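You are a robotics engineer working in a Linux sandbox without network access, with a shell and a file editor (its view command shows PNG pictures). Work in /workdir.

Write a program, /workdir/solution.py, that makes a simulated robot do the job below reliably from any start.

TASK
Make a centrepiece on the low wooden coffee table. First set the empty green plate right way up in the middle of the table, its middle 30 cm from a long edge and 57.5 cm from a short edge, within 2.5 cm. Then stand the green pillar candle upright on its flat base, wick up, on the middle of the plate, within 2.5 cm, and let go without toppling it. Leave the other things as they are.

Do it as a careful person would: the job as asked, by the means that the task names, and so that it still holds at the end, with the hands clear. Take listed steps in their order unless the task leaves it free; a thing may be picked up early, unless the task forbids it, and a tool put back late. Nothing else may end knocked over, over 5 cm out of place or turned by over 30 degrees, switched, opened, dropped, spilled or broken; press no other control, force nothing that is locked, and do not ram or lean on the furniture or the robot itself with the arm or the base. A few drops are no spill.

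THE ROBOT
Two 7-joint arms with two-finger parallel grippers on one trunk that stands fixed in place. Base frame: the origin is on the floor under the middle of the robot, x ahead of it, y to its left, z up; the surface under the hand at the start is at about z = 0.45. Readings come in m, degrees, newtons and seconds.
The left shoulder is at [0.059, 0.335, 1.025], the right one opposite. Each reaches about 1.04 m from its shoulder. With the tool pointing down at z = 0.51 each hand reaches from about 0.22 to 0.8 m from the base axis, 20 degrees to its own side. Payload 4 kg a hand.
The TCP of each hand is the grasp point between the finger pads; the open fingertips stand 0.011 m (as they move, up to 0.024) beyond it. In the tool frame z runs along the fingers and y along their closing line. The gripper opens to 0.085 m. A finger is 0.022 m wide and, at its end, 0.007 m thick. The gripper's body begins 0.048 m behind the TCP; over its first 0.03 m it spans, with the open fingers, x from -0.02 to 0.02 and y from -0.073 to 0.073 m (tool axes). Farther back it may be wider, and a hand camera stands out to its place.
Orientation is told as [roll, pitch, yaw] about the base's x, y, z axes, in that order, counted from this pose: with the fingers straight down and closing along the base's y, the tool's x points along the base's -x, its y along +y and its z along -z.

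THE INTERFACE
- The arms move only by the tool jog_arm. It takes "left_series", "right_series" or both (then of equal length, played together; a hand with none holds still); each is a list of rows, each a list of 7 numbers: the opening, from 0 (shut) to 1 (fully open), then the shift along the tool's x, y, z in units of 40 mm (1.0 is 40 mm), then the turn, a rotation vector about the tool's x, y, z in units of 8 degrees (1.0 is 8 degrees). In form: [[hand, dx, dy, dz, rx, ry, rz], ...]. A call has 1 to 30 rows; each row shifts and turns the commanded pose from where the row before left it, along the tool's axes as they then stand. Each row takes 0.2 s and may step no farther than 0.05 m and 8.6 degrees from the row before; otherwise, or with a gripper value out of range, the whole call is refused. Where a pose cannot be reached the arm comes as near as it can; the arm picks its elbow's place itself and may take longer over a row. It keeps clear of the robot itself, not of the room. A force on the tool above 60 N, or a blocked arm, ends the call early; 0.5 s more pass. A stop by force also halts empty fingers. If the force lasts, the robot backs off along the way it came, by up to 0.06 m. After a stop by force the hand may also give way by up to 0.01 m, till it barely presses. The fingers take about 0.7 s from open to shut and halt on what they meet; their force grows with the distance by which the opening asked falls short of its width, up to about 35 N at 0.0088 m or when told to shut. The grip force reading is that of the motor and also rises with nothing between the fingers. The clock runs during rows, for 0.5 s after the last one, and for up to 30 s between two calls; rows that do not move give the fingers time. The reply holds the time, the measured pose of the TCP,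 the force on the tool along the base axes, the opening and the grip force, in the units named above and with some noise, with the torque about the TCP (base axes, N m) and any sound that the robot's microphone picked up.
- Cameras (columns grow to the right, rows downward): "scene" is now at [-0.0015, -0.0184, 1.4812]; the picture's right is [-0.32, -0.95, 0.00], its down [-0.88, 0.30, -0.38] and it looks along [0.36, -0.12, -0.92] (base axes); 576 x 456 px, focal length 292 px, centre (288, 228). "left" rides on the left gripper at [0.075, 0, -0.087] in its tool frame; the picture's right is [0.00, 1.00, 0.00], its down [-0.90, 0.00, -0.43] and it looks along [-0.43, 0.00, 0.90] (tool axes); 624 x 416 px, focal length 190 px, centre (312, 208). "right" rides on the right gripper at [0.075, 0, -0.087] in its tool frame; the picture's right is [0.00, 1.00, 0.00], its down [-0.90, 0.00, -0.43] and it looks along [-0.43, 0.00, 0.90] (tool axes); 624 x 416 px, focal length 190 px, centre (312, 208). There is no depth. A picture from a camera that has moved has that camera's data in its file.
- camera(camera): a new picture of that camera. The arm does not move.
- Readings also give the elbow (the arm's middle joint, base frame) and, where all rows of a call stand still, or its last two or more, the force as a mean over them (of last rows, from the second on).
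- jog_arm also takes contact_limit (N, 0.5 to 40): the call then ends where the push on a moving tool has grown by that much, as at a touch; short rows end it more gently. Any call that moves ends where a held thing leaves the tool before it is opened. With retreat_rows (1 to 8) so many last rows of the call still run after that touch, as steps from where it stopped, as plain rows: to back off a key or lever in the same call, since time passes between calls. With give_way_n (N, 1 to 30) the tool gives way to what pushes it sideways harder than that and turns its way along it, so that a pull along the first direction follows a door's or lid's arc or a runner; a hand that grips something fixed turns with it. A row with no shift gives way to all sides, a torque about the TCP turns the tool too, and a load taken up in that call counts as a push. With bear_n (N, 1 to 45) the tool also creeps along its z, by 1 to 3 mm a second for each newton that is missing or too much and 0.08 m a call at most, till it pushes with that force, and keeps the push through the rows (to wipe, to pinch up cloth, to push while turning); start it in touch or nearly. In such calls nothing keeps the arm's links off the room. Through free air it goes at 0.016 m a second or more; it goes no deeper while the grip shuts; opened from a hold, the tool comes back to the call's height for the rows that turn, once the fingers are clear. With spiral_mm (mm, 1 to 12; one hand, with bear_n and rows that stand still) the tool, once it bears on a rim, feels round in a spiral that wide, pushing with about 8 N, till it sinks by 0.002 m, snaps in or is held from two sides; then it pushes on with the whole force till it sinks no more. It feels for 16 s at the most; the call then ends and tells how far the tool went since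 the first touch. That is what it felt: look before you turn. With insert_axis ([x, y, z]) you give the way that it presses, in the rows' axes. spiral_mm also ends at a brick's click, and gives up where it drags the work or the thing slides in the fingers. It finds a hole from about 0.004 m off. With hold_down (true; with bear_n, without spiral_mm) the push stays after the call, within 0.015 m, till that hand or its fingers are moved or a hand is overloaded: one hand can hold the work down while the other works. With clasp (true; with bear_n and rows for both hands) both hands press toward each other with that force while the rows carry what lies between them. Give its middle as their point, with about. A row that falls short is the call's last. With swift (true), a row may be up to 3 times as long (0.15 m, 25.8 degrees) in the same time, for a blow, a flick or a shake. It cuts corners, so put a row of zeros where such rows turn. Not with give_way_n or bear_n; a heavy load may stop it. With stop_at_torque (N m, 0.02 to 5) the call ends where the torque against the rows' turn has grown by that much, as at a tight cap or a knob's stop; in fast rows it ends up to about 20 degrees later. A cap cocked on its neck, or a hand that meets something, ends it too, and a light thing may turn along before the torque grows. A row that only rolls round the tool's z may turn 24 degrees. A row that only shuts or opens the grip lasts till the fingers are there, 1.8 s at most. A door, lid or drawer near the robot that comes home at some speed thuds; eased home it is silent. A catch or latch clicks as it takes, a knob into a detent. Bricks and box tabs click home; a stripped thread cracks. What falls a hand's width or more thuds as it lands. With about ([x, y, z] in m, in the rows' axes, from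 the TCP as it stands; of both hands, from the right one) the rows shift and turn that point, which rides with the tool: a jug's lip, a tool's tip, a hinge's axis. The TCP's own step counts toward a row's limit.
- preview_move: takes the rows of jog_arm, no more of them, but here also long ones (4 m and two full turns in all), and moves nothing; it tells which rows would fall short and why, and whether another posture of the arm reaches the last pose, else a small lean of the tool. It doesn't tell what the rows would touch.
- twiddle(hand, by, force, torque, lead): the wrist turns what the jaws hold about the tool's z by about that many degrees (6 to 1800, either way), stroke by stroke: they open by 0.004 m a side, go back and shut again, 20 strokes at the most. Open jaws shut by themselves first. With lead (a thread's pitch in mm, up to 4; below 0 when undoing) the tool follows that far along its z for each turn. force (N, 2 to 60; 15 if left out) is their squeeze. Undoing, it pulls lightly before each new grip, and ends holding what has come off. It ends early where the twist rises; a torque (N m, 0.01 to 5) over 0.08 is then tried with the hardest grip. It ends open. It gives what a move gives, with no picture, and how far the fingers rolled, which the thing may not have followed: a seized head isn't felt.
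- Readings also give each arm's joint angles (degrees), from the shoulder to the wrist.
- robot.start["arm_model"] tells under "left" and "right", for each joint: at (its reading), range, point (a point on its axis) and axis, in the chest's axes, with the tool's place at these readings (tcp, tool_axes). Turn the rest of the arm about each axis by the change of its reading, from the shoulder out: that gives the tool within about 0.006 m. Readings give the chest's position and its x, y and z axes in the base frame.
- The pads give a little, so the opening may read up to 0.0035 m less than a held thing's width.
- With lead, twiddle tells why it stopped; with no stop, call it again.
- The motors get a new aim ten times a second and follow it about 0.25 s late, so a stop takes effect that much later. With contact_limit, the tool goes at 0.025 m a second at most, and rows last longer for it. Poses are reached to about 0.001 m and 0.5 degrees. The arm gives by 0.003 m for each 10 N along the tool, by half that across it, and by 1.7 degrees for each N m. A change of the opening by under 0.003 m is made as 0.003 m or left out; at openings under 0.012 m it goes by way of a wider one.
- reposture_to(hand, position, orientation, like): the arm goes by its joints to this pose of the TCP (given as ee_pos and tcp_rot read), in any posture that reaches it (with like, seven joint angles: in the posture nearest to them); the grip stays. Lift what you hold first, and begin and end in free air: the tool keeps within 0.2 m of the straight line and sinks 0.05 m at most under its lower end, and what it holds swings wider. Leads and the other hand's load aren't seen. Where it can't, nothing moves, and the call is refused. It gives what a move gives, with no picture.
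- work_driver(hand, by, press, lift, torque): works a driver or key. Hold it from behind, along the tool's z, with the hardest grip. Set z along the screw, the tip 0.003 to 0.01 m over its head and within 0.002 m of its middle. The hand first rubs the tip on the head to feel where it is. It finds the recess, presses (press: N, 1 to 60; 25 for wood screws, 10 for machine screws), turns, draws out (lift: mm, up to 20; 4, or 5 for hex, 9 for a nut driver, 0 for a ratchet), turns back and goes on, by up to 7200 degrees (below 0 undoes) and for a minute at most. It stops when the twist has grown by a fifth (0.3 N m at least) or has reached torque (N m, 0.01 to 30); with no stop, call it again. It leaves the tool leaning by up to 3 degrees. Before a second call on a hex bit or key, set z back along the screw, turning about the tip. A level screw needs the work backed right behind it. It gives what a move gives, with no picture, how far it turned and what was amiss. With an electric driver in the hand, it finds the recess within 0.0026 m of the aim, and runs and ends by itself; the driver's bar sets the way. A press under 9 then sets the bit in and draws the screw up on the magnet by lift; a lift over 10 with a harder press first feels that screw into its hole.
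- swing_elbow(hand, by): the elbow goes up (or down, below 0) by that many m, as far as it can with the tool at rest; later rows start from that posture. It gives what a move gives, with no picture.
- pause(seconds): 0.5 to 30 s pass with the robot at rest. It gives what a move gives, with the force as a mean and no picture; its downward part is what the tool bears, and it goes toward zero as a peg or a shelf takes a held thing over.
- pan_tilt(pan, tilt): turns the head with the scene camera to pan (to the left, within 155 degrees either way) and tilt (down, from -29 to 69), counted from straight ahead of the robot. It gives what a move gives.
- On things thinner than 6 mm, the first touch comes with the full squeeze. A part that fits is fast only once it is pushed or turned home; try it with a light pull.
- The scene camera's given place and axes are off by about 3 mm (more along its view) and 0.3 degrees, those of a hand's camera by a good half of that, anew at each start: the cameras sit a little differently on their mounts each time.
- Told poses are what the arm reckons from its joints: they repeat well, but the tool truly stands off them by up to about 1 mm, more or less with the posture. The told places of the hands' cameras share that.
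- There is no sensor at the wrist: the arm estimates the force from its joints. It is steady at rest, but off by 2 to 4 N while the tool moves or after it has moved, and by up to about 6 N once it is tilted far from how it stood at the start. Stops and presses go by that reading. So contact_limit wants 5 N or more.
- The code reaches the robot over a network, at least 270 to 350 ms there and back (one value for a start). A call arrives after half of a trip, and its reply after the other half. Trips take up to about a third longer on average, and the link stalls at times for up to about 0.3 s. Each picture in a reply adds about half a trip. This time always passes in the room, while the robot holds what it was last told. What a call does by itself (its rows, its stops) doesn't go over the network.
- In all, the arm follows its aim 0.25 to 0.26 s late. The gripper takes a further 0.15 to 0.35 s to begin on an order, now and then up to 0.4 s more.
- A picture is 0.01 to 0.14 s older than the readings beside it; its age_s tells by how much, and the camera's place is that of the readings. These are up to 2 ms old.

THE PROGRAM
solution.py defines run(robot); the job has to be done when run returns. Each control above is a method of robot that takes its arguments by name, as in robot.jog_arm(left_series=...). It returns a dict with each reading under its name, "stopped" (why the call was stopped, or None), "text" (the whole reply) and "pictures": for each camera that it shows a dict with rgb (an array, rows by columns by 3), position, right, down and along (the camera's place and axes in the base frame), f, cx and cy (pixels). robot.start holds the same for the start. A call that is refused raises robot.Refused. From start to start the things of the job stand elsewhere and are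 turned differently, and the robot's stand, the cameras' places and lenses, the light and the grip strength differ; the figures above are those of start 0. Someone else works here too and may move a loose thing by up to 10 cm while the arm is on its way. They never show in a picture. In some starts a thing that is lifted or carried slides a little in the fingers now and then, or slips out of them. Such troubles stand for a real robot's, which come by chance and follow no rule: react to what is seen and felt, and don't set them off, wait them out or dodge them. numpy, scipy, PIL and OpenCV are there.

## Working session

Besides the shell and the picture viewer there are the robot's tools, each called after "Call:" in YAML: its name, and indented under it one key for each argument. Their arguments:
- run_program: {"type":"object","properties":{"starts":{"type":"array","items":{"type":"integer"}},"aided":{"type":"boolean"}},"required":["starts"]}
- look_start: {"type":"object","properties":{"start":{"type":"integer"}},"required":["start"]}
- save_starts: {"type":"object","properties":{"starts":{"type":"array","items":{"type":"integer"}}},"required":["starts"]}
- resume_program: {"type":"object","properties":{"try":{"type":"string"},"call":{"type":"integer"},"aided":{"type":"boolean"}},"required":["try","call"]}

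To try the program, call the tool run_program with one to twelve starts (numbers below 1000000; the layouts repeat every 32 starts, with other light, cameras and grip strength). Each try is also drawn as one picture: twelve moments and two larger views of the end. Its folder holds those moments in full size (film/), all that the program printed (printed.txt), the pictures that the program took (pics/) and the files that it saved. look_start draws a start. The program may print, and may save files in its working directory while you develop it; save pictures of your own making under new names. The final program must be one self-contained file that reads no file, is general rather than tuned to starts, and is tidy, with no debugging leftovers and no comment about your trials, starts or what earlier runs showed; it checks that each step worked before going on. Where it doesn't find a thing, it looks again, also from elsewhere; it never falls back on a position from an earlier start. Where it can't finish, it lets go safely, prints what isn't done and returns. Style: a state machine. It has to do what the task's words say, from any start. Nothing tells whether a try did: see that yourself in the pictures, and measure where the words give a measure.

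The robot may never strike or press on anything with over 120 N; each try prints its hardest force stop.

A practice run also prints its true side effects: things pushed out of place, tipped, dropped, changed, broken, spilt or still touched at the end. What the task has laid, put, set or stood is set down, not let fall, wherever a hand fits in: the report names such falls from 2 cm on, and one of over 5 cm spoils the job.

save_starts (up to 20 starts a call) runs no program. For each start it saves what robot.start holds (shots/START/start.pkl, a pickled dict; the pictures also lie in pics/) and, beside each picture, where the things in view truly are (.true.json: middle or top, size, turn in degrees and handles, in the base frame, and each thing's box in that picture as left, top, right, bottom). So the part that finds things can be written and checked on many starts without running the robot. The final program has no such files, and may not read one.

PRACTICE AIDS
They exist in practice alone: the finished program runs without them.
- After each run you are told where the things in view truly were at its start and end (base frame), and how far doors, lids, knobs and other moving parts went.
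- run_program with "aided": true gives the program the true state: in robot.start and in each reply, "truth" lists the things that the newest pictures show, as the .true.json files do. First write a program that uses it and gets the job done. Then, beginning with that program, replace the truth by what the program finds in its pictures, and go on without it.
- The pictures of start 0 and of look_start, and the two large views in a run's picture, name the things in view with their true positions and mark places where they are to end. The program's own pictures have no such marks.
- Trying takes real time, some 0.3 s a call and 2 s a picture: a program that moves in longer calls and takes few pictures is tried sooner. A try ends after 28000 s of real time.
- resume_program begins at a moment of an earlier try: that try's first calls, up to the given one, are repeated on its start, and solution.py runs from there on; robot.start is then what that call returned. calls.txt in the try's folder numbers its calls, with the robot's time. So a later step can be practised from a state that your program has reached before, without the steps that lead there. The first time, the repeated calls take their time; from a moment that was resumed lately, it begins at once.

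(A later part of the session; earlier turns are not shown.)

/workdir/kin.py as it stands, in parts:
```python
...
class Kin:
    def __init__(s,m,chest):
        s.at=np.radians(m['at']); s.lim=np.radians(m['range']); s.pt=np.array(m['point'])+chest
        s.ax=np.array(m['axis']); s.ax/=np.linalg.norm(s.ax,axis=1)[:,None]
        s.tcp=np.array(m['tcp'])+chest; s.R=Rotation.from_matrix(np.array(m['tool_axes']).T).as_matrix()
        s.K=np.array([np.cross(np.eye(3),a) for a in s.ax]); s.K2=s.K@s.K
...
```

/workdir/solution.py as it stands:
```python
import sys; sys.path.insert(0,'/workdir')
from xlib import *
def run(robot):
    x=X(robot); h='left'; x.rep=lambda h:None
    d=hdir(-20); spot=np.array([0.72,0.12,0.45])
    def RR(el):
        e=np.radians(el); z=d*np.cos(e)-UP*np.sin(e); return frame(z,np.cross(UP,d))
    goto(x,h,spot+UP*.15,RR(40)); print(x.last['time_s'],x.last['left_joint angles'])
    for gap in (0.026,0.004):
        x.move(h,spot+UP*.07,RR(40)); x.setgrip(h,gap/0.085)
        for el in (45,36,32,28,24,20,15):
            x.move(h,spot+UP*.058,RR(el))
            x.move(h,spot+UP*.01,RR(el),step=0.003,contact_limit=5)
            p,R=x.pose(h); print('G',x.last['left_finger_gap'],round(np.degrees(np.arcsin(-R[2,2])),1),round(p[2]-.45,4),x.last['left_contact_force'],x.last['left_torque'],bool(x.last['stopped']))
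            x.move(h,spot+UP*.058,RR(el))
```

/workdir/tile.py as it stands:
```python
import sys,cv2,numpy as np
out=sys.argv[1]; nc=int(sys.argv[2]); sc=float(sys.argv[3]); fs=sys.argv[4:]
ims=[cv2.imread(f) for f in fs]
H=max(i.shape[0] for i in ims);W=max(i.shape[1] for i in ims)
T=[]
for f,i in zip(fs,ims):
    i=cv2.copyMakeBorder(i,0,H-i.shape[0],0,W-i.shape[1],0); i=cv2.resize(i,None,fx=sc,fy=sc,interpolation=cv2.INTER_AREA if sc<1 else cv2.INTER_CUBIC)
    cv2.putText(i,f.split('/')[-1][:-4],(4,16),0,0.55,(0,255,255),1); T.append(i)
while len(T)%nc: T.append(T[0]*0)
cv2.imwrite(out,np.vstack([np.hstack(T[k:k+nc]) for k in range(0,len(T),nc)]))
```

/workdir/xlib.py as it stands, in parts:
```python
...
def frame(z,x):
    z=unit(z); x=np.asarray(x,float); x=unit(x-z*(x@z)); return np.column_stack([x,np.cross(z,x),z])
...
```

```bash
cd /workdir
mkdir -p parts; cat > parts/p1_base.py <<'E'
"""Make a centrepiece: the green plate in the middle of the coffee table, the candle upright on it.

A state machine surveys the table, decides what is still to be done, does one
pick-and-place and surveys again, until the pictures show the finished job.
Lengths are metres in the base frame; poses are 4 x 4 matrices.
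"""
import enum
import itertools
from dataclasses import dataclass, replace

import cv2
import numpy as np
from scipy import ndimage
from scipy.spatial.transform import Rotation

HANDS = ("left", "right")
UP = np.array([0.0, 0.0, 1.0])
TOOL_DOWN = np.diag([-1.0, 1.0, -1.0])
FULL_GAP = 0.085
CAMERA_IN_TOOL = np.array([0.075, 0.0, -0.087])

TABLE_Z = 0.45
TABLE_HALF = np.array([0.575, 0.30])
PLATE_RADIUS, PLATE_HEIGHT, PLATE_FOOT, PLATE_FLOOR = 0.095, 0.022, 0.058, 0.005
CANDLE_RADIUS, CANDLE_HEIGHT, WICK_LENGTH = 0.033, 0.12, 0.010
TOLERANCE = 0.025


# ---------------------------------------------------------------- geometry

def norm(v):
    return np.linalg.norm(v, axis=-1)


def dot(a, b):
    return np.sum(a * b, axis=-1)


def unit(v):
    return v / np.maximum(norm(v), 1e-12)[..., None]


def heading(degrees):
    """The level unit vector at this angle from the base's x."""
    angle = np.radians(degrees)
    return np.stack([np.cos(angle), np.sin(angle), np.zeros_like(angle)], axis=-1)


def turn(axis, degrees):
    return Rotation.from_rotvec(np.asarray(axis, float) * degrees, degrees=True).as_matrix()


def turn_between(a, b):
    """The smallest rotation that takes the unit vector a to b."""
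    return Rotation.align_vectors([b], [a])[0].as_matrix()


def axes_about(z, x=None):
    """Right-handed axes with this z, and an x as near to the given one as can be."""
    if x is None:
        x = np.where(np.abs(z[..., 2:]) < 0.8, UP, [1.0, 0.0, 0.0])
    x = unit(x - z * dot(x, z)[..., None])
    return np.stack([x, np.cross(z, x), z], axis=-1)


def make_pose(position, axes):
    shape = np.broadcast_shapes(np.shape(position)[:-1], np.shape(axes)[:-2])
    pose = np.zeros(shape + (4, 4))
    pose[..., :3, :3], pose[..., :3, 3], pose[..., 3, 3] = axes, position, 1.0
    return pose


def shifted(pose, by):
    return make_pose(pose[..., :3, 3] + by, pose[..., :3, :3])


def placed(pose, points):
    """Points given in the axes of a pose, or of many poses, in the base frame."""
    return points @ np.swapaxes(pose[..., :3, :3], -1, -2) + pose[..., None, :3, 3]


def pose_step(a, b):
    """The shift, and the turn as a rotation vector in degrees, from pose a to b in a's axes."""
    step = np.linalg.inv(a) @ b
    return step[:3, 3], Rotation.from_matrix(step[:3, :3]).as_rotvec(degrees=True)


def poses_between(a, b, count):
    """So many even steps from pose a (left out) to pose b."""
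    shift, rotation = pose_step(a, b)
    share = np.linspace(0, 1, count + 1)[1:, None]
    return a @ make_pose(share * shift, Rotation.from_rotvec(share * rotation, degrees=True).as_matrix())


def box_distance(points, half):
    over = np.abs(points) - half
    return norm(np.maximum(over, 0)) + np.minimum(over.max(axis=-1), 0)


def segment_distance(points, a, b):
    a, b = np.asarray(a), np.asarray(b)
    share = np.clip(dot(points - a, b - a) / dot(b - a, b - a), 0, 1)
    return norm(points - a - share[..., None] * (b - a))


@dataclass(frozen=True)
class Table:
    middle: np.ndarray
    angle: float

    @property
    def axes(self):
        return turn(UP, self.angle)

    def point(self, along, across):
        return self.middle + np.multiply.outer(along, self.axes[:, 0]) + np.multiply.outer(across, self.axes[:, 1])

    def beyond_edge(self, points):
        """How far points lie outside the top, seen from above; below zero on it."""
        return box_distance(((points - self.middle) @ self.axes)[..., :2], TABLE_HALF)


@dataclass(frozen=True)
class Thing:
    """A body of revolution; its axis runs from its base to its top."""
    centre: np.ndarray
    axis: np.ndarray

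    @property
    def tilt(self):
        return np.degrees(np.arccos(np.clip(self.axis[2], -1, 1)))

    def moved(self, pose):
        return replace(self, centre=placed(pose, self.centre)[0], axis=pose[:3, :3] @ self.axis)

    def flipped(self):
        return replace(self, axis=-self.axis)

    def section(self, points):
        """Points as (distance from the axis, height above the centre along it)."""
        height = (points - self.centre) @ self.axis
        return np.stack([norm(points - self.centre - height[..., None] * self.axis), height], axis=-1)

    def ring(self, radius, height, count):
        spokes = heading(np.arange(count) * 360.0 / count) @ axes_about(self.axis).T
        return self.centre + height * self.axis + radius * spokes

    def surface(self, spacing=0.03):
        return np.vstack([self.ring(r, h, int(2 * np.pi * r / spacing) + 1) for r, h in self.RINGS])


class Plate(Thing):
    NAME = "plate"
    BASE, TOP = (PLATE_FOOT, -PLATE_HEIGHT / 2), (PLATE_RADIUS, PLATE_HEIGHT / 2 - 0.001)
    PROFILE = ((0.0, -0.0085), (0.055, -0.0085), (0.066, 0.003), (0.093, 0.009))
    RINGS = (BASE, TOP, (0.075, 0.005), (0.045, -0.008), (0.02, -0.008))

    def distance(self, points):
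        section = self.section(points)
        return np.min([segment_distance(section, a, b) for a, b in itertools.pairwise(self.PROFILE)], axis=0) - 0.002

    def flipped(self):
        """The plate the other way up with its rim in the same place."""
        return Plate(self.centre + 2 * self.TOP[1] * self.axis, -self.axis)


class Candle(Thing):
    NAME = "candle"
    BASE, TOP = (CANDLE_RADIUS, -CANDLE_HEIGHT / 2), (CANDLE_RADIUS, CANDLE_HEIGHT / 2)
    RINGS = (BASE, TOP, (CANDLE_RADIUS, -0.02), (CANDLE_RADIUS, 0.02), (0.0, BASE[1]), (0.0, TOP[1]))

    def distance(self, points):
        return box_distance(self.section(points), self.TOP)


# ---------------------------------------------------------------- the robot's shape and joints

def fingertip_reach(gap):
    return 0.0243 - 0.0133 * (gap / FULL_GAP) ** 3


def hand_balls(gap):
    """Balls that fill a hand with this opening: centres in the tool's axes, and radii."""
    tip = fingertip_reach(gap)
    ankle = np.array([gap / 2 + 0.018, tip - 0.048])
    knee = np.array([0.0515 + 0.13 * gap, -0.066 - 0.25 * gap])
    balls = []
    for x, y in itertools.product((-1, 1), repeat=2):
        balls += [(x * 0.0065, y * (gap / 2 + 0.0055), tip - back, 0.0055) for back in (0.007, 0.019, 0.031)]
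        balls += [(x * 0.008, y * out, z, 0.011) for out, z in (ankle, (ankle + knee) / 2, knee)]
    balls += [(0, y, -0.068, 0.02) for y in (-0.016, 0.016)]
    balls += [(0, 0, z, 0.042) for z in (-0.102, -0.135, -0.17, -0.21, -0.25)]
    balls += [(0.082, 0, -0.098, 0.02), (0.055, 0, -0.113, 0.011), (-0.04, 0, -0.1, 0.025)]
    balls += [(0.058, y, -0.152, 0.025) for y in (-0.024, 0.0, 0.024)]
    balls = np.array(balls)
    return balls[:, :3], balls[:, 3]


def trunk_distance(points):
    """Distance from the shoulder beam, the column under it, the neck and the shoulders."""
    beam = box_distance(points - [0.028, 0.0, 0.685], [0.118, 0.46, 0.06])
    column = segment_distance(points, [0, 0, 0], [0, 0, 0.62]) - 0.12
    neck = segment_distance(points, [-0.04, 0, 0.7], [-0.04, 0, 1.5]) - 0.07
    folded = np.concatenate([points[..., :1], np.abs(points[..., 1:2]), points[..., 2:]], axis=-1)
    shoulders = segment_distance(folded, [0.06, 0.33, 0.75], [0.06, 0.33, 1.03]) - 0.06
    return np.min([beam, column, neck, shoulders], axis=0)


class Arm:
    """Kinematics of one arm, for many sets of joint angles (radians) at once."""
    LINK_RADII = np.array([0.06, 0.06, 0.065, 0.055, 0.055, 0.055, 0.055])
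    TOOL_TO_WRIST = 0.31

    def __init__(self, model, chest):
        self.zero = np.radians(model["at"])
        self.limits = np.radians(model["range"])
        self.points = placed(chest, np.array(model["point"]))
        self.axes = unit(np.array(model["axis"]) @ chest[:3, :3].T)
        tool_axes = Rotation.from_matrix(np.array(model["tool_axes"]).T).as_matrix()
        self.tool = chest @ make_pose(np.array(model["tcp"]), tool_axes)
        self.cross = np.array([np.cross(np.eye(3), axis) for axis in self.axes])
        self.shoulder = self.points[1]

    def forward(self, joints):
        """The tool's poses, and a point on and the direction of every joint's axis."""
        change = (joints - self.zero)[..., None, None]
        turns = np.eye(3) + np.sin(change) * self.cross + (1 - np.cos(change)) * (self.cross @ self.cross)
        reaches = np.diff(np.vstack([self.points, self.tool[:3, 3]]), axis=0)
        points, axes = np.empty(joints.shape + (3,)), np.empty(joints.shape + (3,))
        at, rotation = self.points[0], np.eye(3)
        for j in range(7):
            points[..., j, :], axes[..., j, :] = at, rotation @ self.axes[j]
            rotation = rotation @ turns[..., j, :, :]
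            at = at + rotation @ reaches[j]
        return make_pose(at, rotation @ self.tool[:3, :3]), points, axes

    def solve(self, joints, goals, rounds):
        """Moves the joints to the goals by least change, as the robot does; also gives the miss."""
        lever = 0.3
        for _ in range(rounds):
            tool, points, axes = self.forward(joints)
            twist = np.cross(tool[:, :3, :3], goals[..., :3, :3], axis=-2).sum(axis=-1) / 2
            error = np.hstack([goals[..., :3, 3] - tool[:, :3, 3], lever * twist])
            rates = np.concatenate([np.cross(axes, tool[:, None, :3, 3] - points), lever * axes], axis=2)
            damped = rates.transpose(0, 2, 1) @ rates + 1e-4 * np.eye(6)
            step = (rates @ np.linalg.solve(damped, error[..., None]))[..., 0]
            joints = joints + step / np.maximum(1, np.abs(step).max(axis=1, keepdims=True) / 0.5)
        return joints, norm((tool - goals)[..., :3, :].reshape(-1, 12) * np.tile([lever] * 3 + [1], 3))

    def link_balls(self, points):
        """Centres of the balls that fill the upper arm and the forearm (radii: LINK_RADII)."""
        shoulder, elbow, wrist = points[..., 1, :], points[..., 3, :], points[..., 5, :]
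        return np.stack([shoulder + share * (elbow - shoulder) for share in (0.55, 0.78, 1.0)]
                        + [elbow + share * (wrist - elbow) for share in (0.25, 0.5, 0.75, 1.0)], axis=-2)

    def balls(self, joints, gap):
        """Centres and radii of the balls that fill the arm and its hand."""
        tool, points, _ = self.forward(joints)
        centres, radii = hand_balls(gap)
        return (np.concatenate([self.link_balls(points), placed(tool, centres)], axis=-2),
                np.concatenate([self.LINK_RADII, radii]))

    def freedom(self, joints):
        """Degrees left before a joint is at its end, or the wrist folded against the forearm."""
        room = np.degrees(np.minimum(joints - self.limits[:, 0], self.limits[:, 1] - joints))
        return (room - [0, 0, 0, 0, 0, 10, 0]).min(axis=-1)
E
cat > parts/p2_rig.py <<'E'


# ---------------------------------------------------------------- the robot

class Setback(Exception):
    """A step did not work as planned; the hand lets go safely and the table is surveyed anew."""


class Rig:
    """The robot's controls in terms of poses, with its latest readings."""
    STILL = [0.0] * 6

    def __init__(self, robot):
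        self.robot, self.readings = robot, robot.start
        chest = make_pose(np.array(robot.start["chest position"]), np.array(robot.start["chest axes"]).T)
        self.arms = {hand: Arm(robot.start["arm_model"][hand], chest) for hand in HANDS}
        self.opening = {hand: min(1.0, self.gap(hand) / FULL_GAP) for hand in HANDS}

    def pose(self, hand):
        axes = Rotation.from_euler("xyz", self.readings[hand + "_tcp_rot"], degrees=True).as_matrix()
        return make_pose(np.array(self.readings[hand + "_ee_pos"]), axes @ TOOL_DOWN)

    def joints(self, hand):
        return np.radians(self.readings[hand + "_joint angles"])

    def gap(self, hand):
        return self.readings[hand + "_finger_gap"]

    def balls(self, hand):
        return self.arms[hand].balls(self.joints(hand), self.gap(hand))

    def view(self, camera, picture=None):
        if picture is None:
            picture = self.robot.camera(camera=camera)["pictures"][camera]
        return View(picture, *map(np.concatenate, zip(*map(self.balls, HANDS))))

    def views(self):
        return [self.view(camera) for camera in ("scene",) + HANDS]

    def face(self, point):
        """Turns the head to a point."""
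        ray = point - self.robot.start["pictures"]["scene"]["position"]
        tilt = np.degrees(np.arctan2(-ray[2], norm(ray[:2])))
        self.readings = self.robot.pan_tilt(pan=float(np.degrees(np.arctan2(ray[1], ray[0]))), tilt=float(min(tilt, 65)))

    def rows(self, hand, poses, shift_step, turn_step):
        rows, at = [], self.pose(hand)
        for goal in poses:
            shift, rotation = pose_step(at, goal)
            for pose in poses_between(at, goal, int(max(norm(shift) / shift_step, norm(rotation) / turn_step)) + 1):
                shift, rotation = pose_step(at, pose)
                rows.append([self.opening[hand]] + (shift / 0.04).tolist() + (rotation / 8).tolist())
                at = pose
        return rows

    def move(self, hand, poses, speed=0.2, turn_speed=40, **options):
        """Takes the tool through poses (m/s, degrees/s); gives why it was stopped, or None."""
        rows = self.rows(hand, poses, speed * 0.2, turn_speed * 0.2)
        for first in range(0, len(rows), 30):
            self.readings = self.robot.jog_arm(**{hand + "_series": rows[first:first + 30]}, **options)
            if self.readings["stopped"]:
                return self.readings["stopped"]
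            if "out of reach" in self.readings["text"] and first + 30 < len(rows):
                return "out of reach"
        return None

    def is_at(self, hand, pose, distance=0.006, degrees=4):
        shift, rotation = pose_step(self.pose(hand), pose)
        return norm(shift) < distance and norm(rotation) < degrees

    def go(self, hand, poses, **options):
        """A move that has to arrive."""
        stopped = self.move(hand, poses, **options)
        if not self.is_at(hand, poses[-1]):
            raise Setback(f"the {hand} hand did not arrive ({stopped or 'out of reach'})")

    def can_follow(self, hand, poses):
        """Asks the robot whether the tool can pass through these poses from where it is."""
        poses = poses[np.unique(np.linspace(0, len(poses) - 1, 30).round().astype(int))]
        try:
            reply = self.robot.preview_move(**{hand + "_series": self.rows(hand, poses, np.inf, np.inf)})
        except self.robot.Refused:
            return False
        return "fall short" not in reply["text"]

    def set_gap(self, hand, gap, stages=1):
        """Opens or shuts the fingers, in stages where it has to be gentle."""
        gaps = np.linspace(self.gap(hand), gap, stages + 1)[1:]
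        rows = [[float(np.clip(each / FULL_GAP, 0, 1))] + self.STILL for each in gaps]
        self.opening[hand] = rows[-1][0]
        self.readings = self.robot.jog_arm(**{hand + "_series": rows + rows[-1:]})

    def swing(self, hand, joints):
        """Takes the arm to a posture along the straight line between the joint angles."""
        start = self.joints(hand)
        change = np.degrees(np.abs(joints - start).max())
        if change < 4:
            return
        for each in np.linspace(start, joints, int(change / 60) + 2)[1:]:
            pose = self.arms[hand].forward(each)[0]
            angles = Rotation.from_matrix(pose[:3, :3] @ TOOL_DOWN).as_euler("xyz", degrees=True)
            try:
                self.readings = self.robot.reposture_to(hand=hand, position=pose[:3, 3].tolist(),
                                                        orientation=angles.tolist(), like=np.degrees(each).tolist())
            except self.robot.Refused as refusal:
                raise Setback(f"the {hand} arm cannot change its posture ({refusal})") from None
            if self.readings["stopped"]:
                raise Setback(f"the {hand} arm was stopped ({self.readings['stopped']})")
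E
cat > collect.py <<'E'


import pickle
class View:
    def __init__(s,p,c,r): s.raw=(p,c,r)
def aim(eye,target):
    R=turn_between(-UP,unit(target-eye))@TOOL_DOWN
    return make_pose(eye-R@CAMERA_IN_TOOL,R)
def run(robot):
    rig=Rig(robot); out={'start':[rig.view(c,p).raw for c,p in robot.start['pictures'].items()],'survey':[]}
    truth={t['name']:t for t in robot.start['truth']}
    mid=np.array(truth['coffee table top']['top'])
    rig.face(mid); q0={h:rig.joints(h) for h in HANDS}
    def spot(h,eye):
        s=1 if h=='left' else -1; A=rig.arms[h]
        T=aim(np.array([eye[0],s*eye[1],eye[2]]),mid); q=q0[h][None]
        for P in poses_between(A.forward(q0[h])[0],T,8): q,e=A.solve(q,P,5)
        print(h,eye,np.degrees(q[0]).round(),e.round(4),A.freedom(q).round(),T[:3,3].round(2))
        t=rig.readings['time_s']; rig.swing(h,q[0]); print('   ',rig.readings[h+'_joint angles'],round(rig.readings['time_s']-t,1))
    def snap(c):
        r=robot.camera(camera=c); out['survey'].append(rig.view(c,r['pictures'][c]).raw)
        for t in r['truth']: truth[t['name']]=t
    for h in HANDS: spot(h,(0.5,0.5,0.95))
    for h in HANDS:
        for eye in ((0.33,0.15,0.98),(0.68,0.18,0.98),(0.5,0.5,0.95)):
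            spot(h,eye); snap(h)
    snap('scene'); out['truth']=truth; out['model']=robot.start['arm_model']; out['readings']={k:v for k,v in rig.readings.items() if k!='pictures'}
    pickle.dump(out,open('survey.pkl','wb'))
E
cat parts/p1_base.py parts/p2_rig.py collect.py > solution.py
```

```text
(no output)
```

Call:
run_program:
  starts: [6,21]
  aided: true

```text
start 6: the program ran to its end; ended at 70 s after 23 calls; force stops 0; side effects: none; picture: runs/013_start6/film.png
truly, at the start (base frame, m): side plate middle [0.658, -0.048, 0.495], turned 93.0 degrees; coffee table top top [0.513, -0.124, 0.45], turned -45.0 degrees; pillar candle middle [0.73, -0.028, 0.482], turned -38.0 degrees
truly, at the end (base frame, m): side plate middle [0.658, -0.048, 0.495], turned 93.0 degrees; coffee table top top [0.513, -0.124, 0.45], turned -45.0 degrees; pillar candle middle [0.73, -0.028, 0.482], turned -38.0 degrees
truly, parts that move: lever nutcracker lever turns from 0 (shut) to 75 (open) degrees: 0 at the start, 0 to 0 on the way, 0 at the end
left (0.5, 0.5, 0.95) [-59.  74. -69.  64.  14.  82. 189.] [0.] [-14.] [0.58 0.43 0.9 ]
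    [-60.2, 85.2, -91.0, 64.4, 34.9, 87.3, 175.4] 3.2
right (0.5, 0.5, 0.95) [ -10.   56.   44.   72.  -60.   98. -121.] [0.] [9.] [ 0.58 -0.45  0.88]
    [-10.1, 56.0, 44.0, 71.9, -59.7, 97.6, -121.1] 2.9
left (0.33, 0.15, 0.98) [-35.  26. -66. 127.  28.  15. 132.] [0.] [18.] [0.43 0.12 0.93]
    [-35.3, 26.6, -66.3, 127.4, 28.3, 14.9, 132.0] 5.7
left (0.68, 0.18, 0.98) [ -4.  76. -58.  23.  23.  97. 162.] [0.0275] [10.] [0.73 0.13 0.89]
    [-4.5, 75.6, -58.2, 24.1, 22.6, 96.6, 161.5] 7.2
left (0.5, 0.5, 0.95) [-59.  74. -69.  64.  14.  82. 189.] [0.] [-14.] [0.58 0.43 0.9 ]
    [-60.0, 84.9, -90.6, 64.2, 34.5, 87.5, 175.6] 4.0
right (0.33, 0.15, 0.98) [  90.   30.   82.  123.  -45.   40. -162.] [0.] [13.] [ 0.43 -0.15  0.92]
    [90.5, 30.6, 82.5, 123.3, -46.2, 40.6, -161.5] 7.1
right (0.68, 0.18, 0.98) [  15.   73.   55.   17.  -57.  112. -182.] [0.0528] [-7.] [ 0.73 -0.17  0.88]
    [13.5, 71.8, 40.3, 17.5, 135.9, -110.2, -3.3] 21.7
right (0.5, 0.5, 0.95) [ -10.   56.   44.   72.  -60.   98. -121.] [0.] [9.] [ 0.58 -0.45  0.88]
    [-10.2, 55.8, 43.8, 72.0, -59.6, 97.5, -120.9] 15.4

start 21: the program ran to its end; ended at 59 s after 25 calls; force stops 0; side effects: none; picture: runs/013_start21/film.png
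truly, at the start (base frame, m): side plate middle [0.707, -0.101, 0.461], turned 108.0 degrees; coffee table top top [0.825, 0.05, 0.45], turned 90.0 degrees; pillar candle middle [0.698, 0.11, 0.483], turned 89.0 degrees
truly, at the end (base frame, m): side plate middle [0.707, -0.101, 0.461], turned 108.0 degrees; coffee table top top [0.825, 0.05, 0.45], turned 90.0 degrees; pillar candle middle [0.698, 0.11, 0.483], turned 89.0 degrees
truly, parts that move: television remote channel key slides from 0 (shut) to 3 (open) mm: -0 at the start, -0 to -0 on the way, -0 at the end; television remote power key slides from 0 (shut) to 3 (open) mm: -0 at the start, -0 to -0 on the way, -0 at the end
left (0.5, 0.5, 0.95) [-72.  65. -71.  88.  16.  47. 196.] [0.] [-21.] [0.6  0.46 0.92]
    [-73.3, 78.5, -91.3, 87.6, 43.8, 56.5, 175.6] 4.8
right (0.5, 0.5, 0.95) [-73.  74. -81.  84.  25.  55. 189.] [0.] [-14.] [ 0.6  -0.45  0.93]
    [-72.4, 84.1, -96.0, 84.4, 44.2, 62.2, 175.5] 3.4
left (0.33, 0.15, 0.98) [ 11.   7. -31. 137.  98.  24.  49.] [0.] [8.] [0.44 0.14 0.97]
    [9.3, 7.5, -33.0, 137.0, 98.5, 24.0, 48.8] 9.3
left (0.68, 0.18, 0.98) [ -7.  60. -47.  49.  34.  64. 155.] [0.] [20.] [0.77 0.16 0.92]
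    [-6.3, 59.7, -46.0, 48.7, 33.2, 64.0, 154.8] 7.8
left (0.5, 0.5, 0.95) [-72.  65. -71.  88.  16.  47. 196.] [0.] [-21.] [0.6  0.46 0.92]
    [-73.2, 78.6, -91.7, 87.8, 44.5, 56.7, 175.0] 5.4
right (0.33, 0.15, 0.98) [  4.   6. -30. 140. 133.  15.  17.] [0.] [5.] [ 0.44 -0.13  0.97]
    [2.1, 6.2, -32.0, 140.1, 134.4, 15.0, 16.7] 11.3
right (0.68, 0.18, 0.98) [-13.  64. -59.  50.  36.  62. 156.] [0.] [19.] [ 0.77 -0.15  0.92]
    [-12.7, 63.9, -58.6, 50.0, 35.7, 62.5, 155.6] 10.4
right (0.5, 0.5, 0.95) [-73.  74. -81.  84.  25.  55. 189.] [0.] [-14.] [ 0.6  -0.45  0.93]
    [-72.5, 84.1, -96.1, 84.4, 44.3, 62.4, 175.3] 4.1
```

```bash
cd /workdir; python3 - <<'E'
s=open('parts/p2_rig.py').read()
s=s.replace('''    def is_at(self''','''    def move_both(self, poses):
        """Takes both tools at once to their poses, or as near as they come."""
        series = {hand: self.rows(hand, [poses[hand]], 0.045, 8) for hand in HANDS}
        length = min(30, max(map(len, series.values())))
        self.readings = self.robot.jog_arm(**{
            hand + "_series": (rows + [[self.opening[hand]] + self.STILL] * length)[:length]
            for hand, rows in series.items()})

    def is_at(self''')
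open('parts/p2_rig.py','w').write(s)
E
cat > collect.py <<'E'


import pickle
class View:
    def __init__(s,p,c,r): s.raw=(p,c,r)
def outlook(hand,spot,target):
    eye=np.array([spot[0],spot[1]*(1 if hand=='left' else -1),0.98])
    R=turn_between(-UP,unit(unit(target-eye)-UP))@turn(UP,180)@TOOL_DOWN
    return make_pose(eye-R@CAMERA_IN_TOOL,R)
def run(robot):
    rig=Rig(robot); out={'start':[rig.view(c,p).raw for c,p in robot.start['pictures'].items()],'survey':[]}
    truth={t['name']:t for t in robot.start['truth']}
    mid=np.array(truth['coffee table top']['top'])
    rig.face(mid)
    home,inner,front=(0.55,0.45),(0.56,0.10),(0.76,0.36)
    def snap(c):
        r=robot.camera(camera=c); out['survey'].append(rig.view(c,r['pictures'][c]).raw)
        for t in r['truth']: truth[t['name']]=t
    for h in HANDS:
        q,e=rig.arms[h].solve(np.radians([[0,30,0,90,0,55,0]]),outlook(h,home,mid),20); rig.swing(h,q[0])
        if robot.start['left_ee_pos'][0]<0: print(h,np.degrees(q).round(),e,rig.readings['time_s'])
    for spots in ((inner,front),(front,inner),(home,home)):
        rig.move_both({h:outlook(h,s,mid) for h,s in zip(HANDS,spots)})
        for h in HANDS: snap(h)
        if 'out of reach' in rig.readings['text']: print(rig.readings['text'])
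    print(rig.readings['time_s'],[rig.readings[h+'_joint angles'] for h in HANDS])
    snap('scene'); out['truth']=truth; out['model']=robot.start['arm_model']; out['readings']={k:v for k,v in rig.readings.items() if k!='pictures'}
    pickle.dump(out,open('survey.pkl','wb'))
E
cat parts/p1_base.py parts/p2_rig.py collect.py > solution.py
```

```text
(no output)
```

Call:
run_program:
  starts: [6,21]
  aided: true

```text
start 6: the program ran to its end; ended at 35 s after 16 calls; force stops 0; side effects: none; picture: runs/014_start6/film.png
truly, at the start (base frame, m): side plate middle [0.658, -0.048, 0.495], turned 93.0 degrees; coffee table top top [0.513, -0.124, 0.45], turned -45.0 degrees; pillar candle middle [0.73, -0.028, 0.482], turned -38.0 degrees
truly, at the end (base frame, m): side plate middle [0.658, -0.048, 0.495], turned 93.0 degrees; coffee table top top [0.513, -0.124, 0.45], turned -45.0 degrees; pillar candle middle [0.73, -0.028, 0.482], turned -38.0 degrees; lever nutcracker lever middle [0.212, -0.395, 0.62], turned to 0.0 degrees (shut 0.0, open 75.0)
truly, parts that move: lever nutcracker lever turns from 0 (shut) to 75 (open) degrees: 0 at the start, 0 to 0 on the way, 0 at the end
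33.0 [[-34.6, 33.1, -11.6, 95.7, -16.3, 64.1, 32.8], [-25.4, 30.3, -3.2, 97.4, -14.1, 61.0, 30.6]]

start 21: the program ran to its end; ended at 26 s after 15 calls; force stops 0; side effects: none; picture: runs/014_start21/film.png
truly, at the start (base frame, m): side plate middle [0.707, -0.101, 0.461], turned 108.0 degrees; coffee table top top [0.825, 0.05, 0.45], turned 90.0 degrees; pillar candle middle [0.698, 0.11, 0.483], turned 89.0 degrees
truly, at the end (base frame, m): side plate middle [0.707, -0.101, 0.461], turned 108.0 degrees; coffee table top top [0.825, 0.05, 0.45], turned 90.0 degrees; pillar candle middle [0.698, 0.11, 0.483], turned 89.0 degrees
truly, parts that move: television remote power key slides from 0 (shut) to 3 (open) mm: -0 at the start, -0 to -0 on the way, -0 at the end; television remote channel key slides from 0 (shut) to 3 (open) mm: -0 at the start, -0 to -0 on the way, -0 at the end
24.2 [[-35.1, 28.3, -12.2, 108.2, -22.7, 42.4, 40.9], [-39.5, 29.8, -16.6, 106.6, -21.8, 45.2, 40.5]]
```

```bash
cd /workdir; python3 tile.py v/t.png 4 0.7 $(ls runs/014_start6/pics/*.png | grep -v '000_' | tail -7) runs/014_start6/pics/000_scene.png  $(ls runs/014_start21/pics/*.png | grep -v '000_' | tail -7)
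```

```text
(no output)
```

View /workdir/v/t.png

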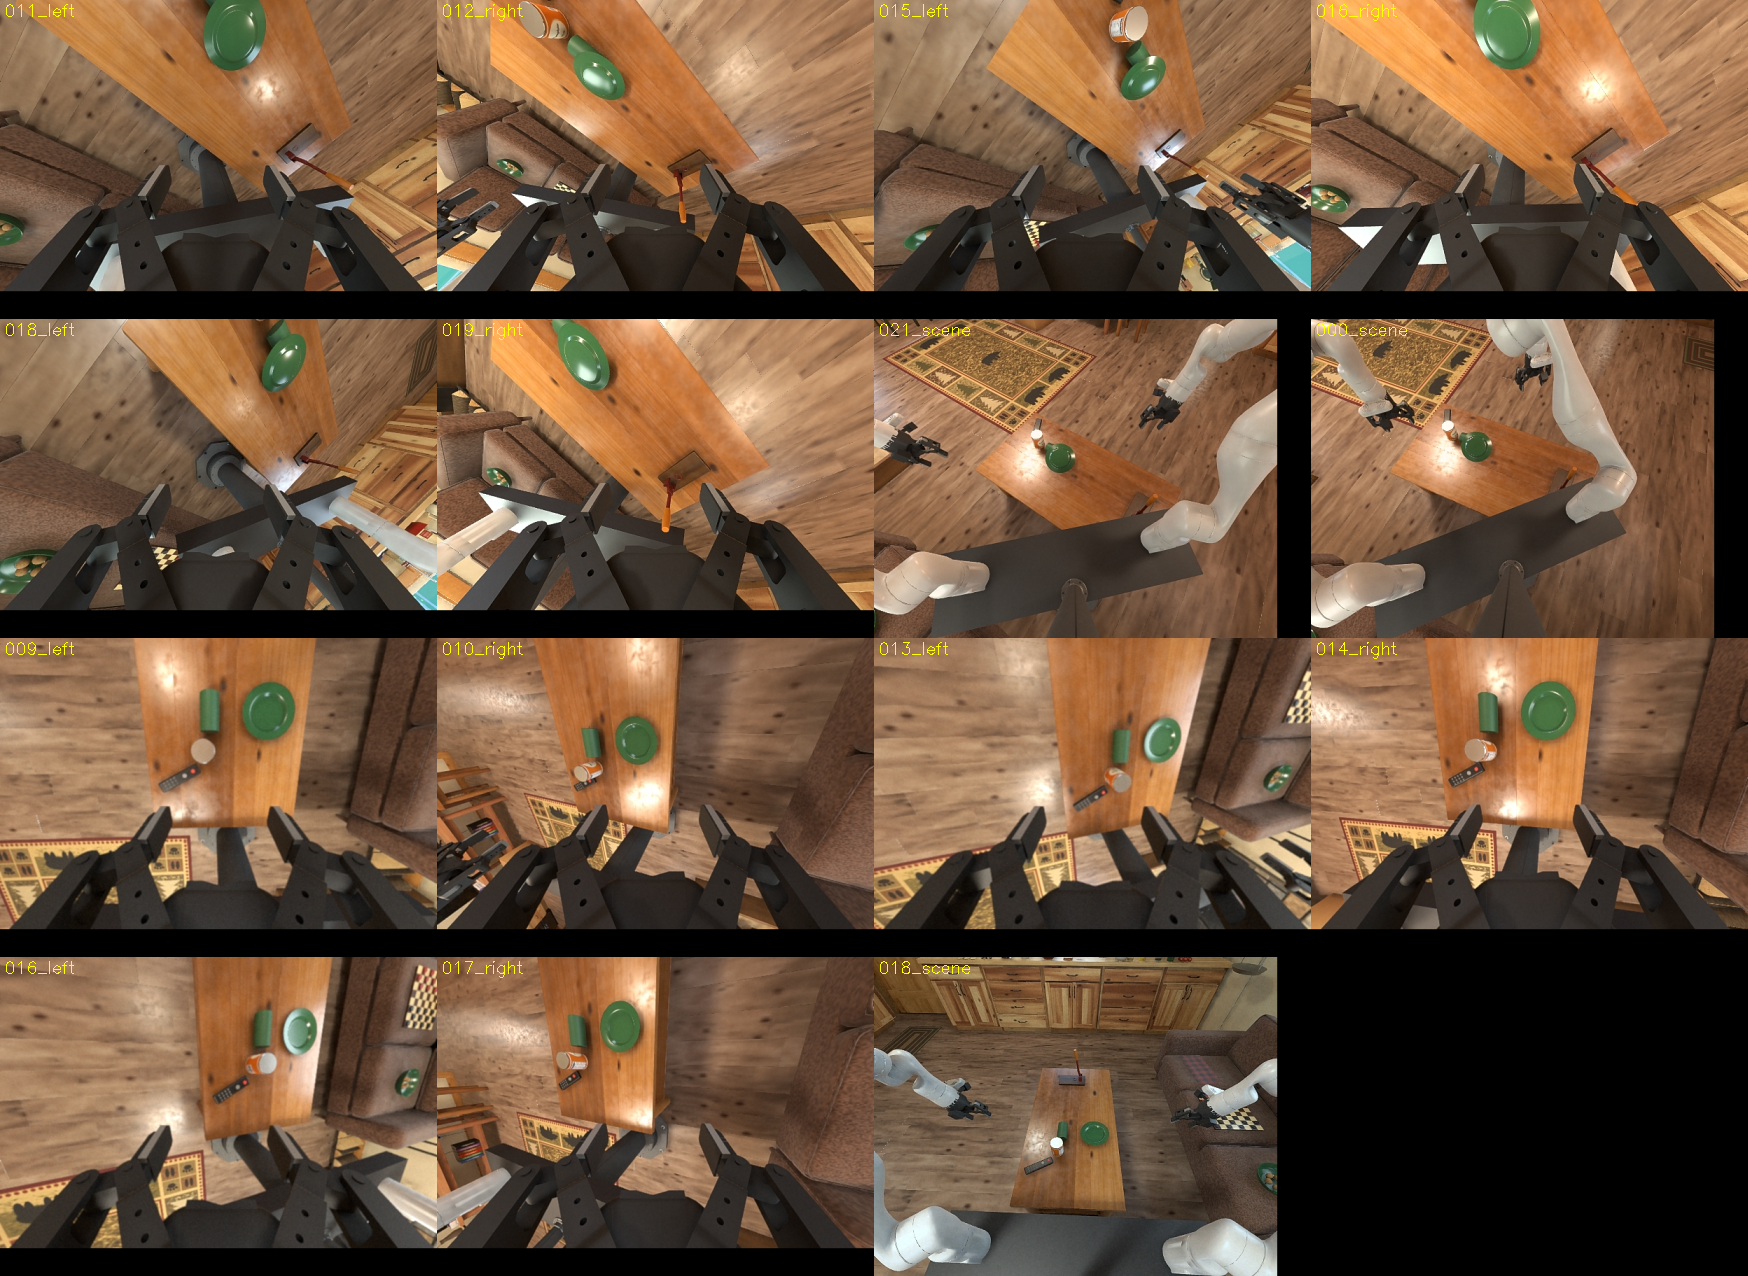

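```bash
cd /workdir; python3 - <<'E'
s=open('collect.py').read()
a=s.index('def outlook'); b=s.index('def run')
s=s[:a]+'''def outlook(hand, spot, table):
    side = 1 if hand == "left" else -1
    eye = np.array([spot[0], side * spot[1], 0.98])
    along, across, _ = table.axes.T
    target = table.point(0.6 * dot(eye - table.middle, along), 0.15 * dot(eye - table.middle, across))
    axes = axes_about(unit(target - eye), across * np.sign(dot(across, [1, -0.2 * side, 0])))
    return make_pose(eye - axes @ CAMERA_IN_TOOL, axes)
'''+s[b:]
s=s.replace("rig.face(mid)","rig.face(mid); mid=Table(mid,truth['coffee table top']['yaw']+90)")
open('collect.py','w').write(s)
E
cat parts/p1_base.py parts/p2_rig.py collect.py > solution.py
```

```text
(no output)
```

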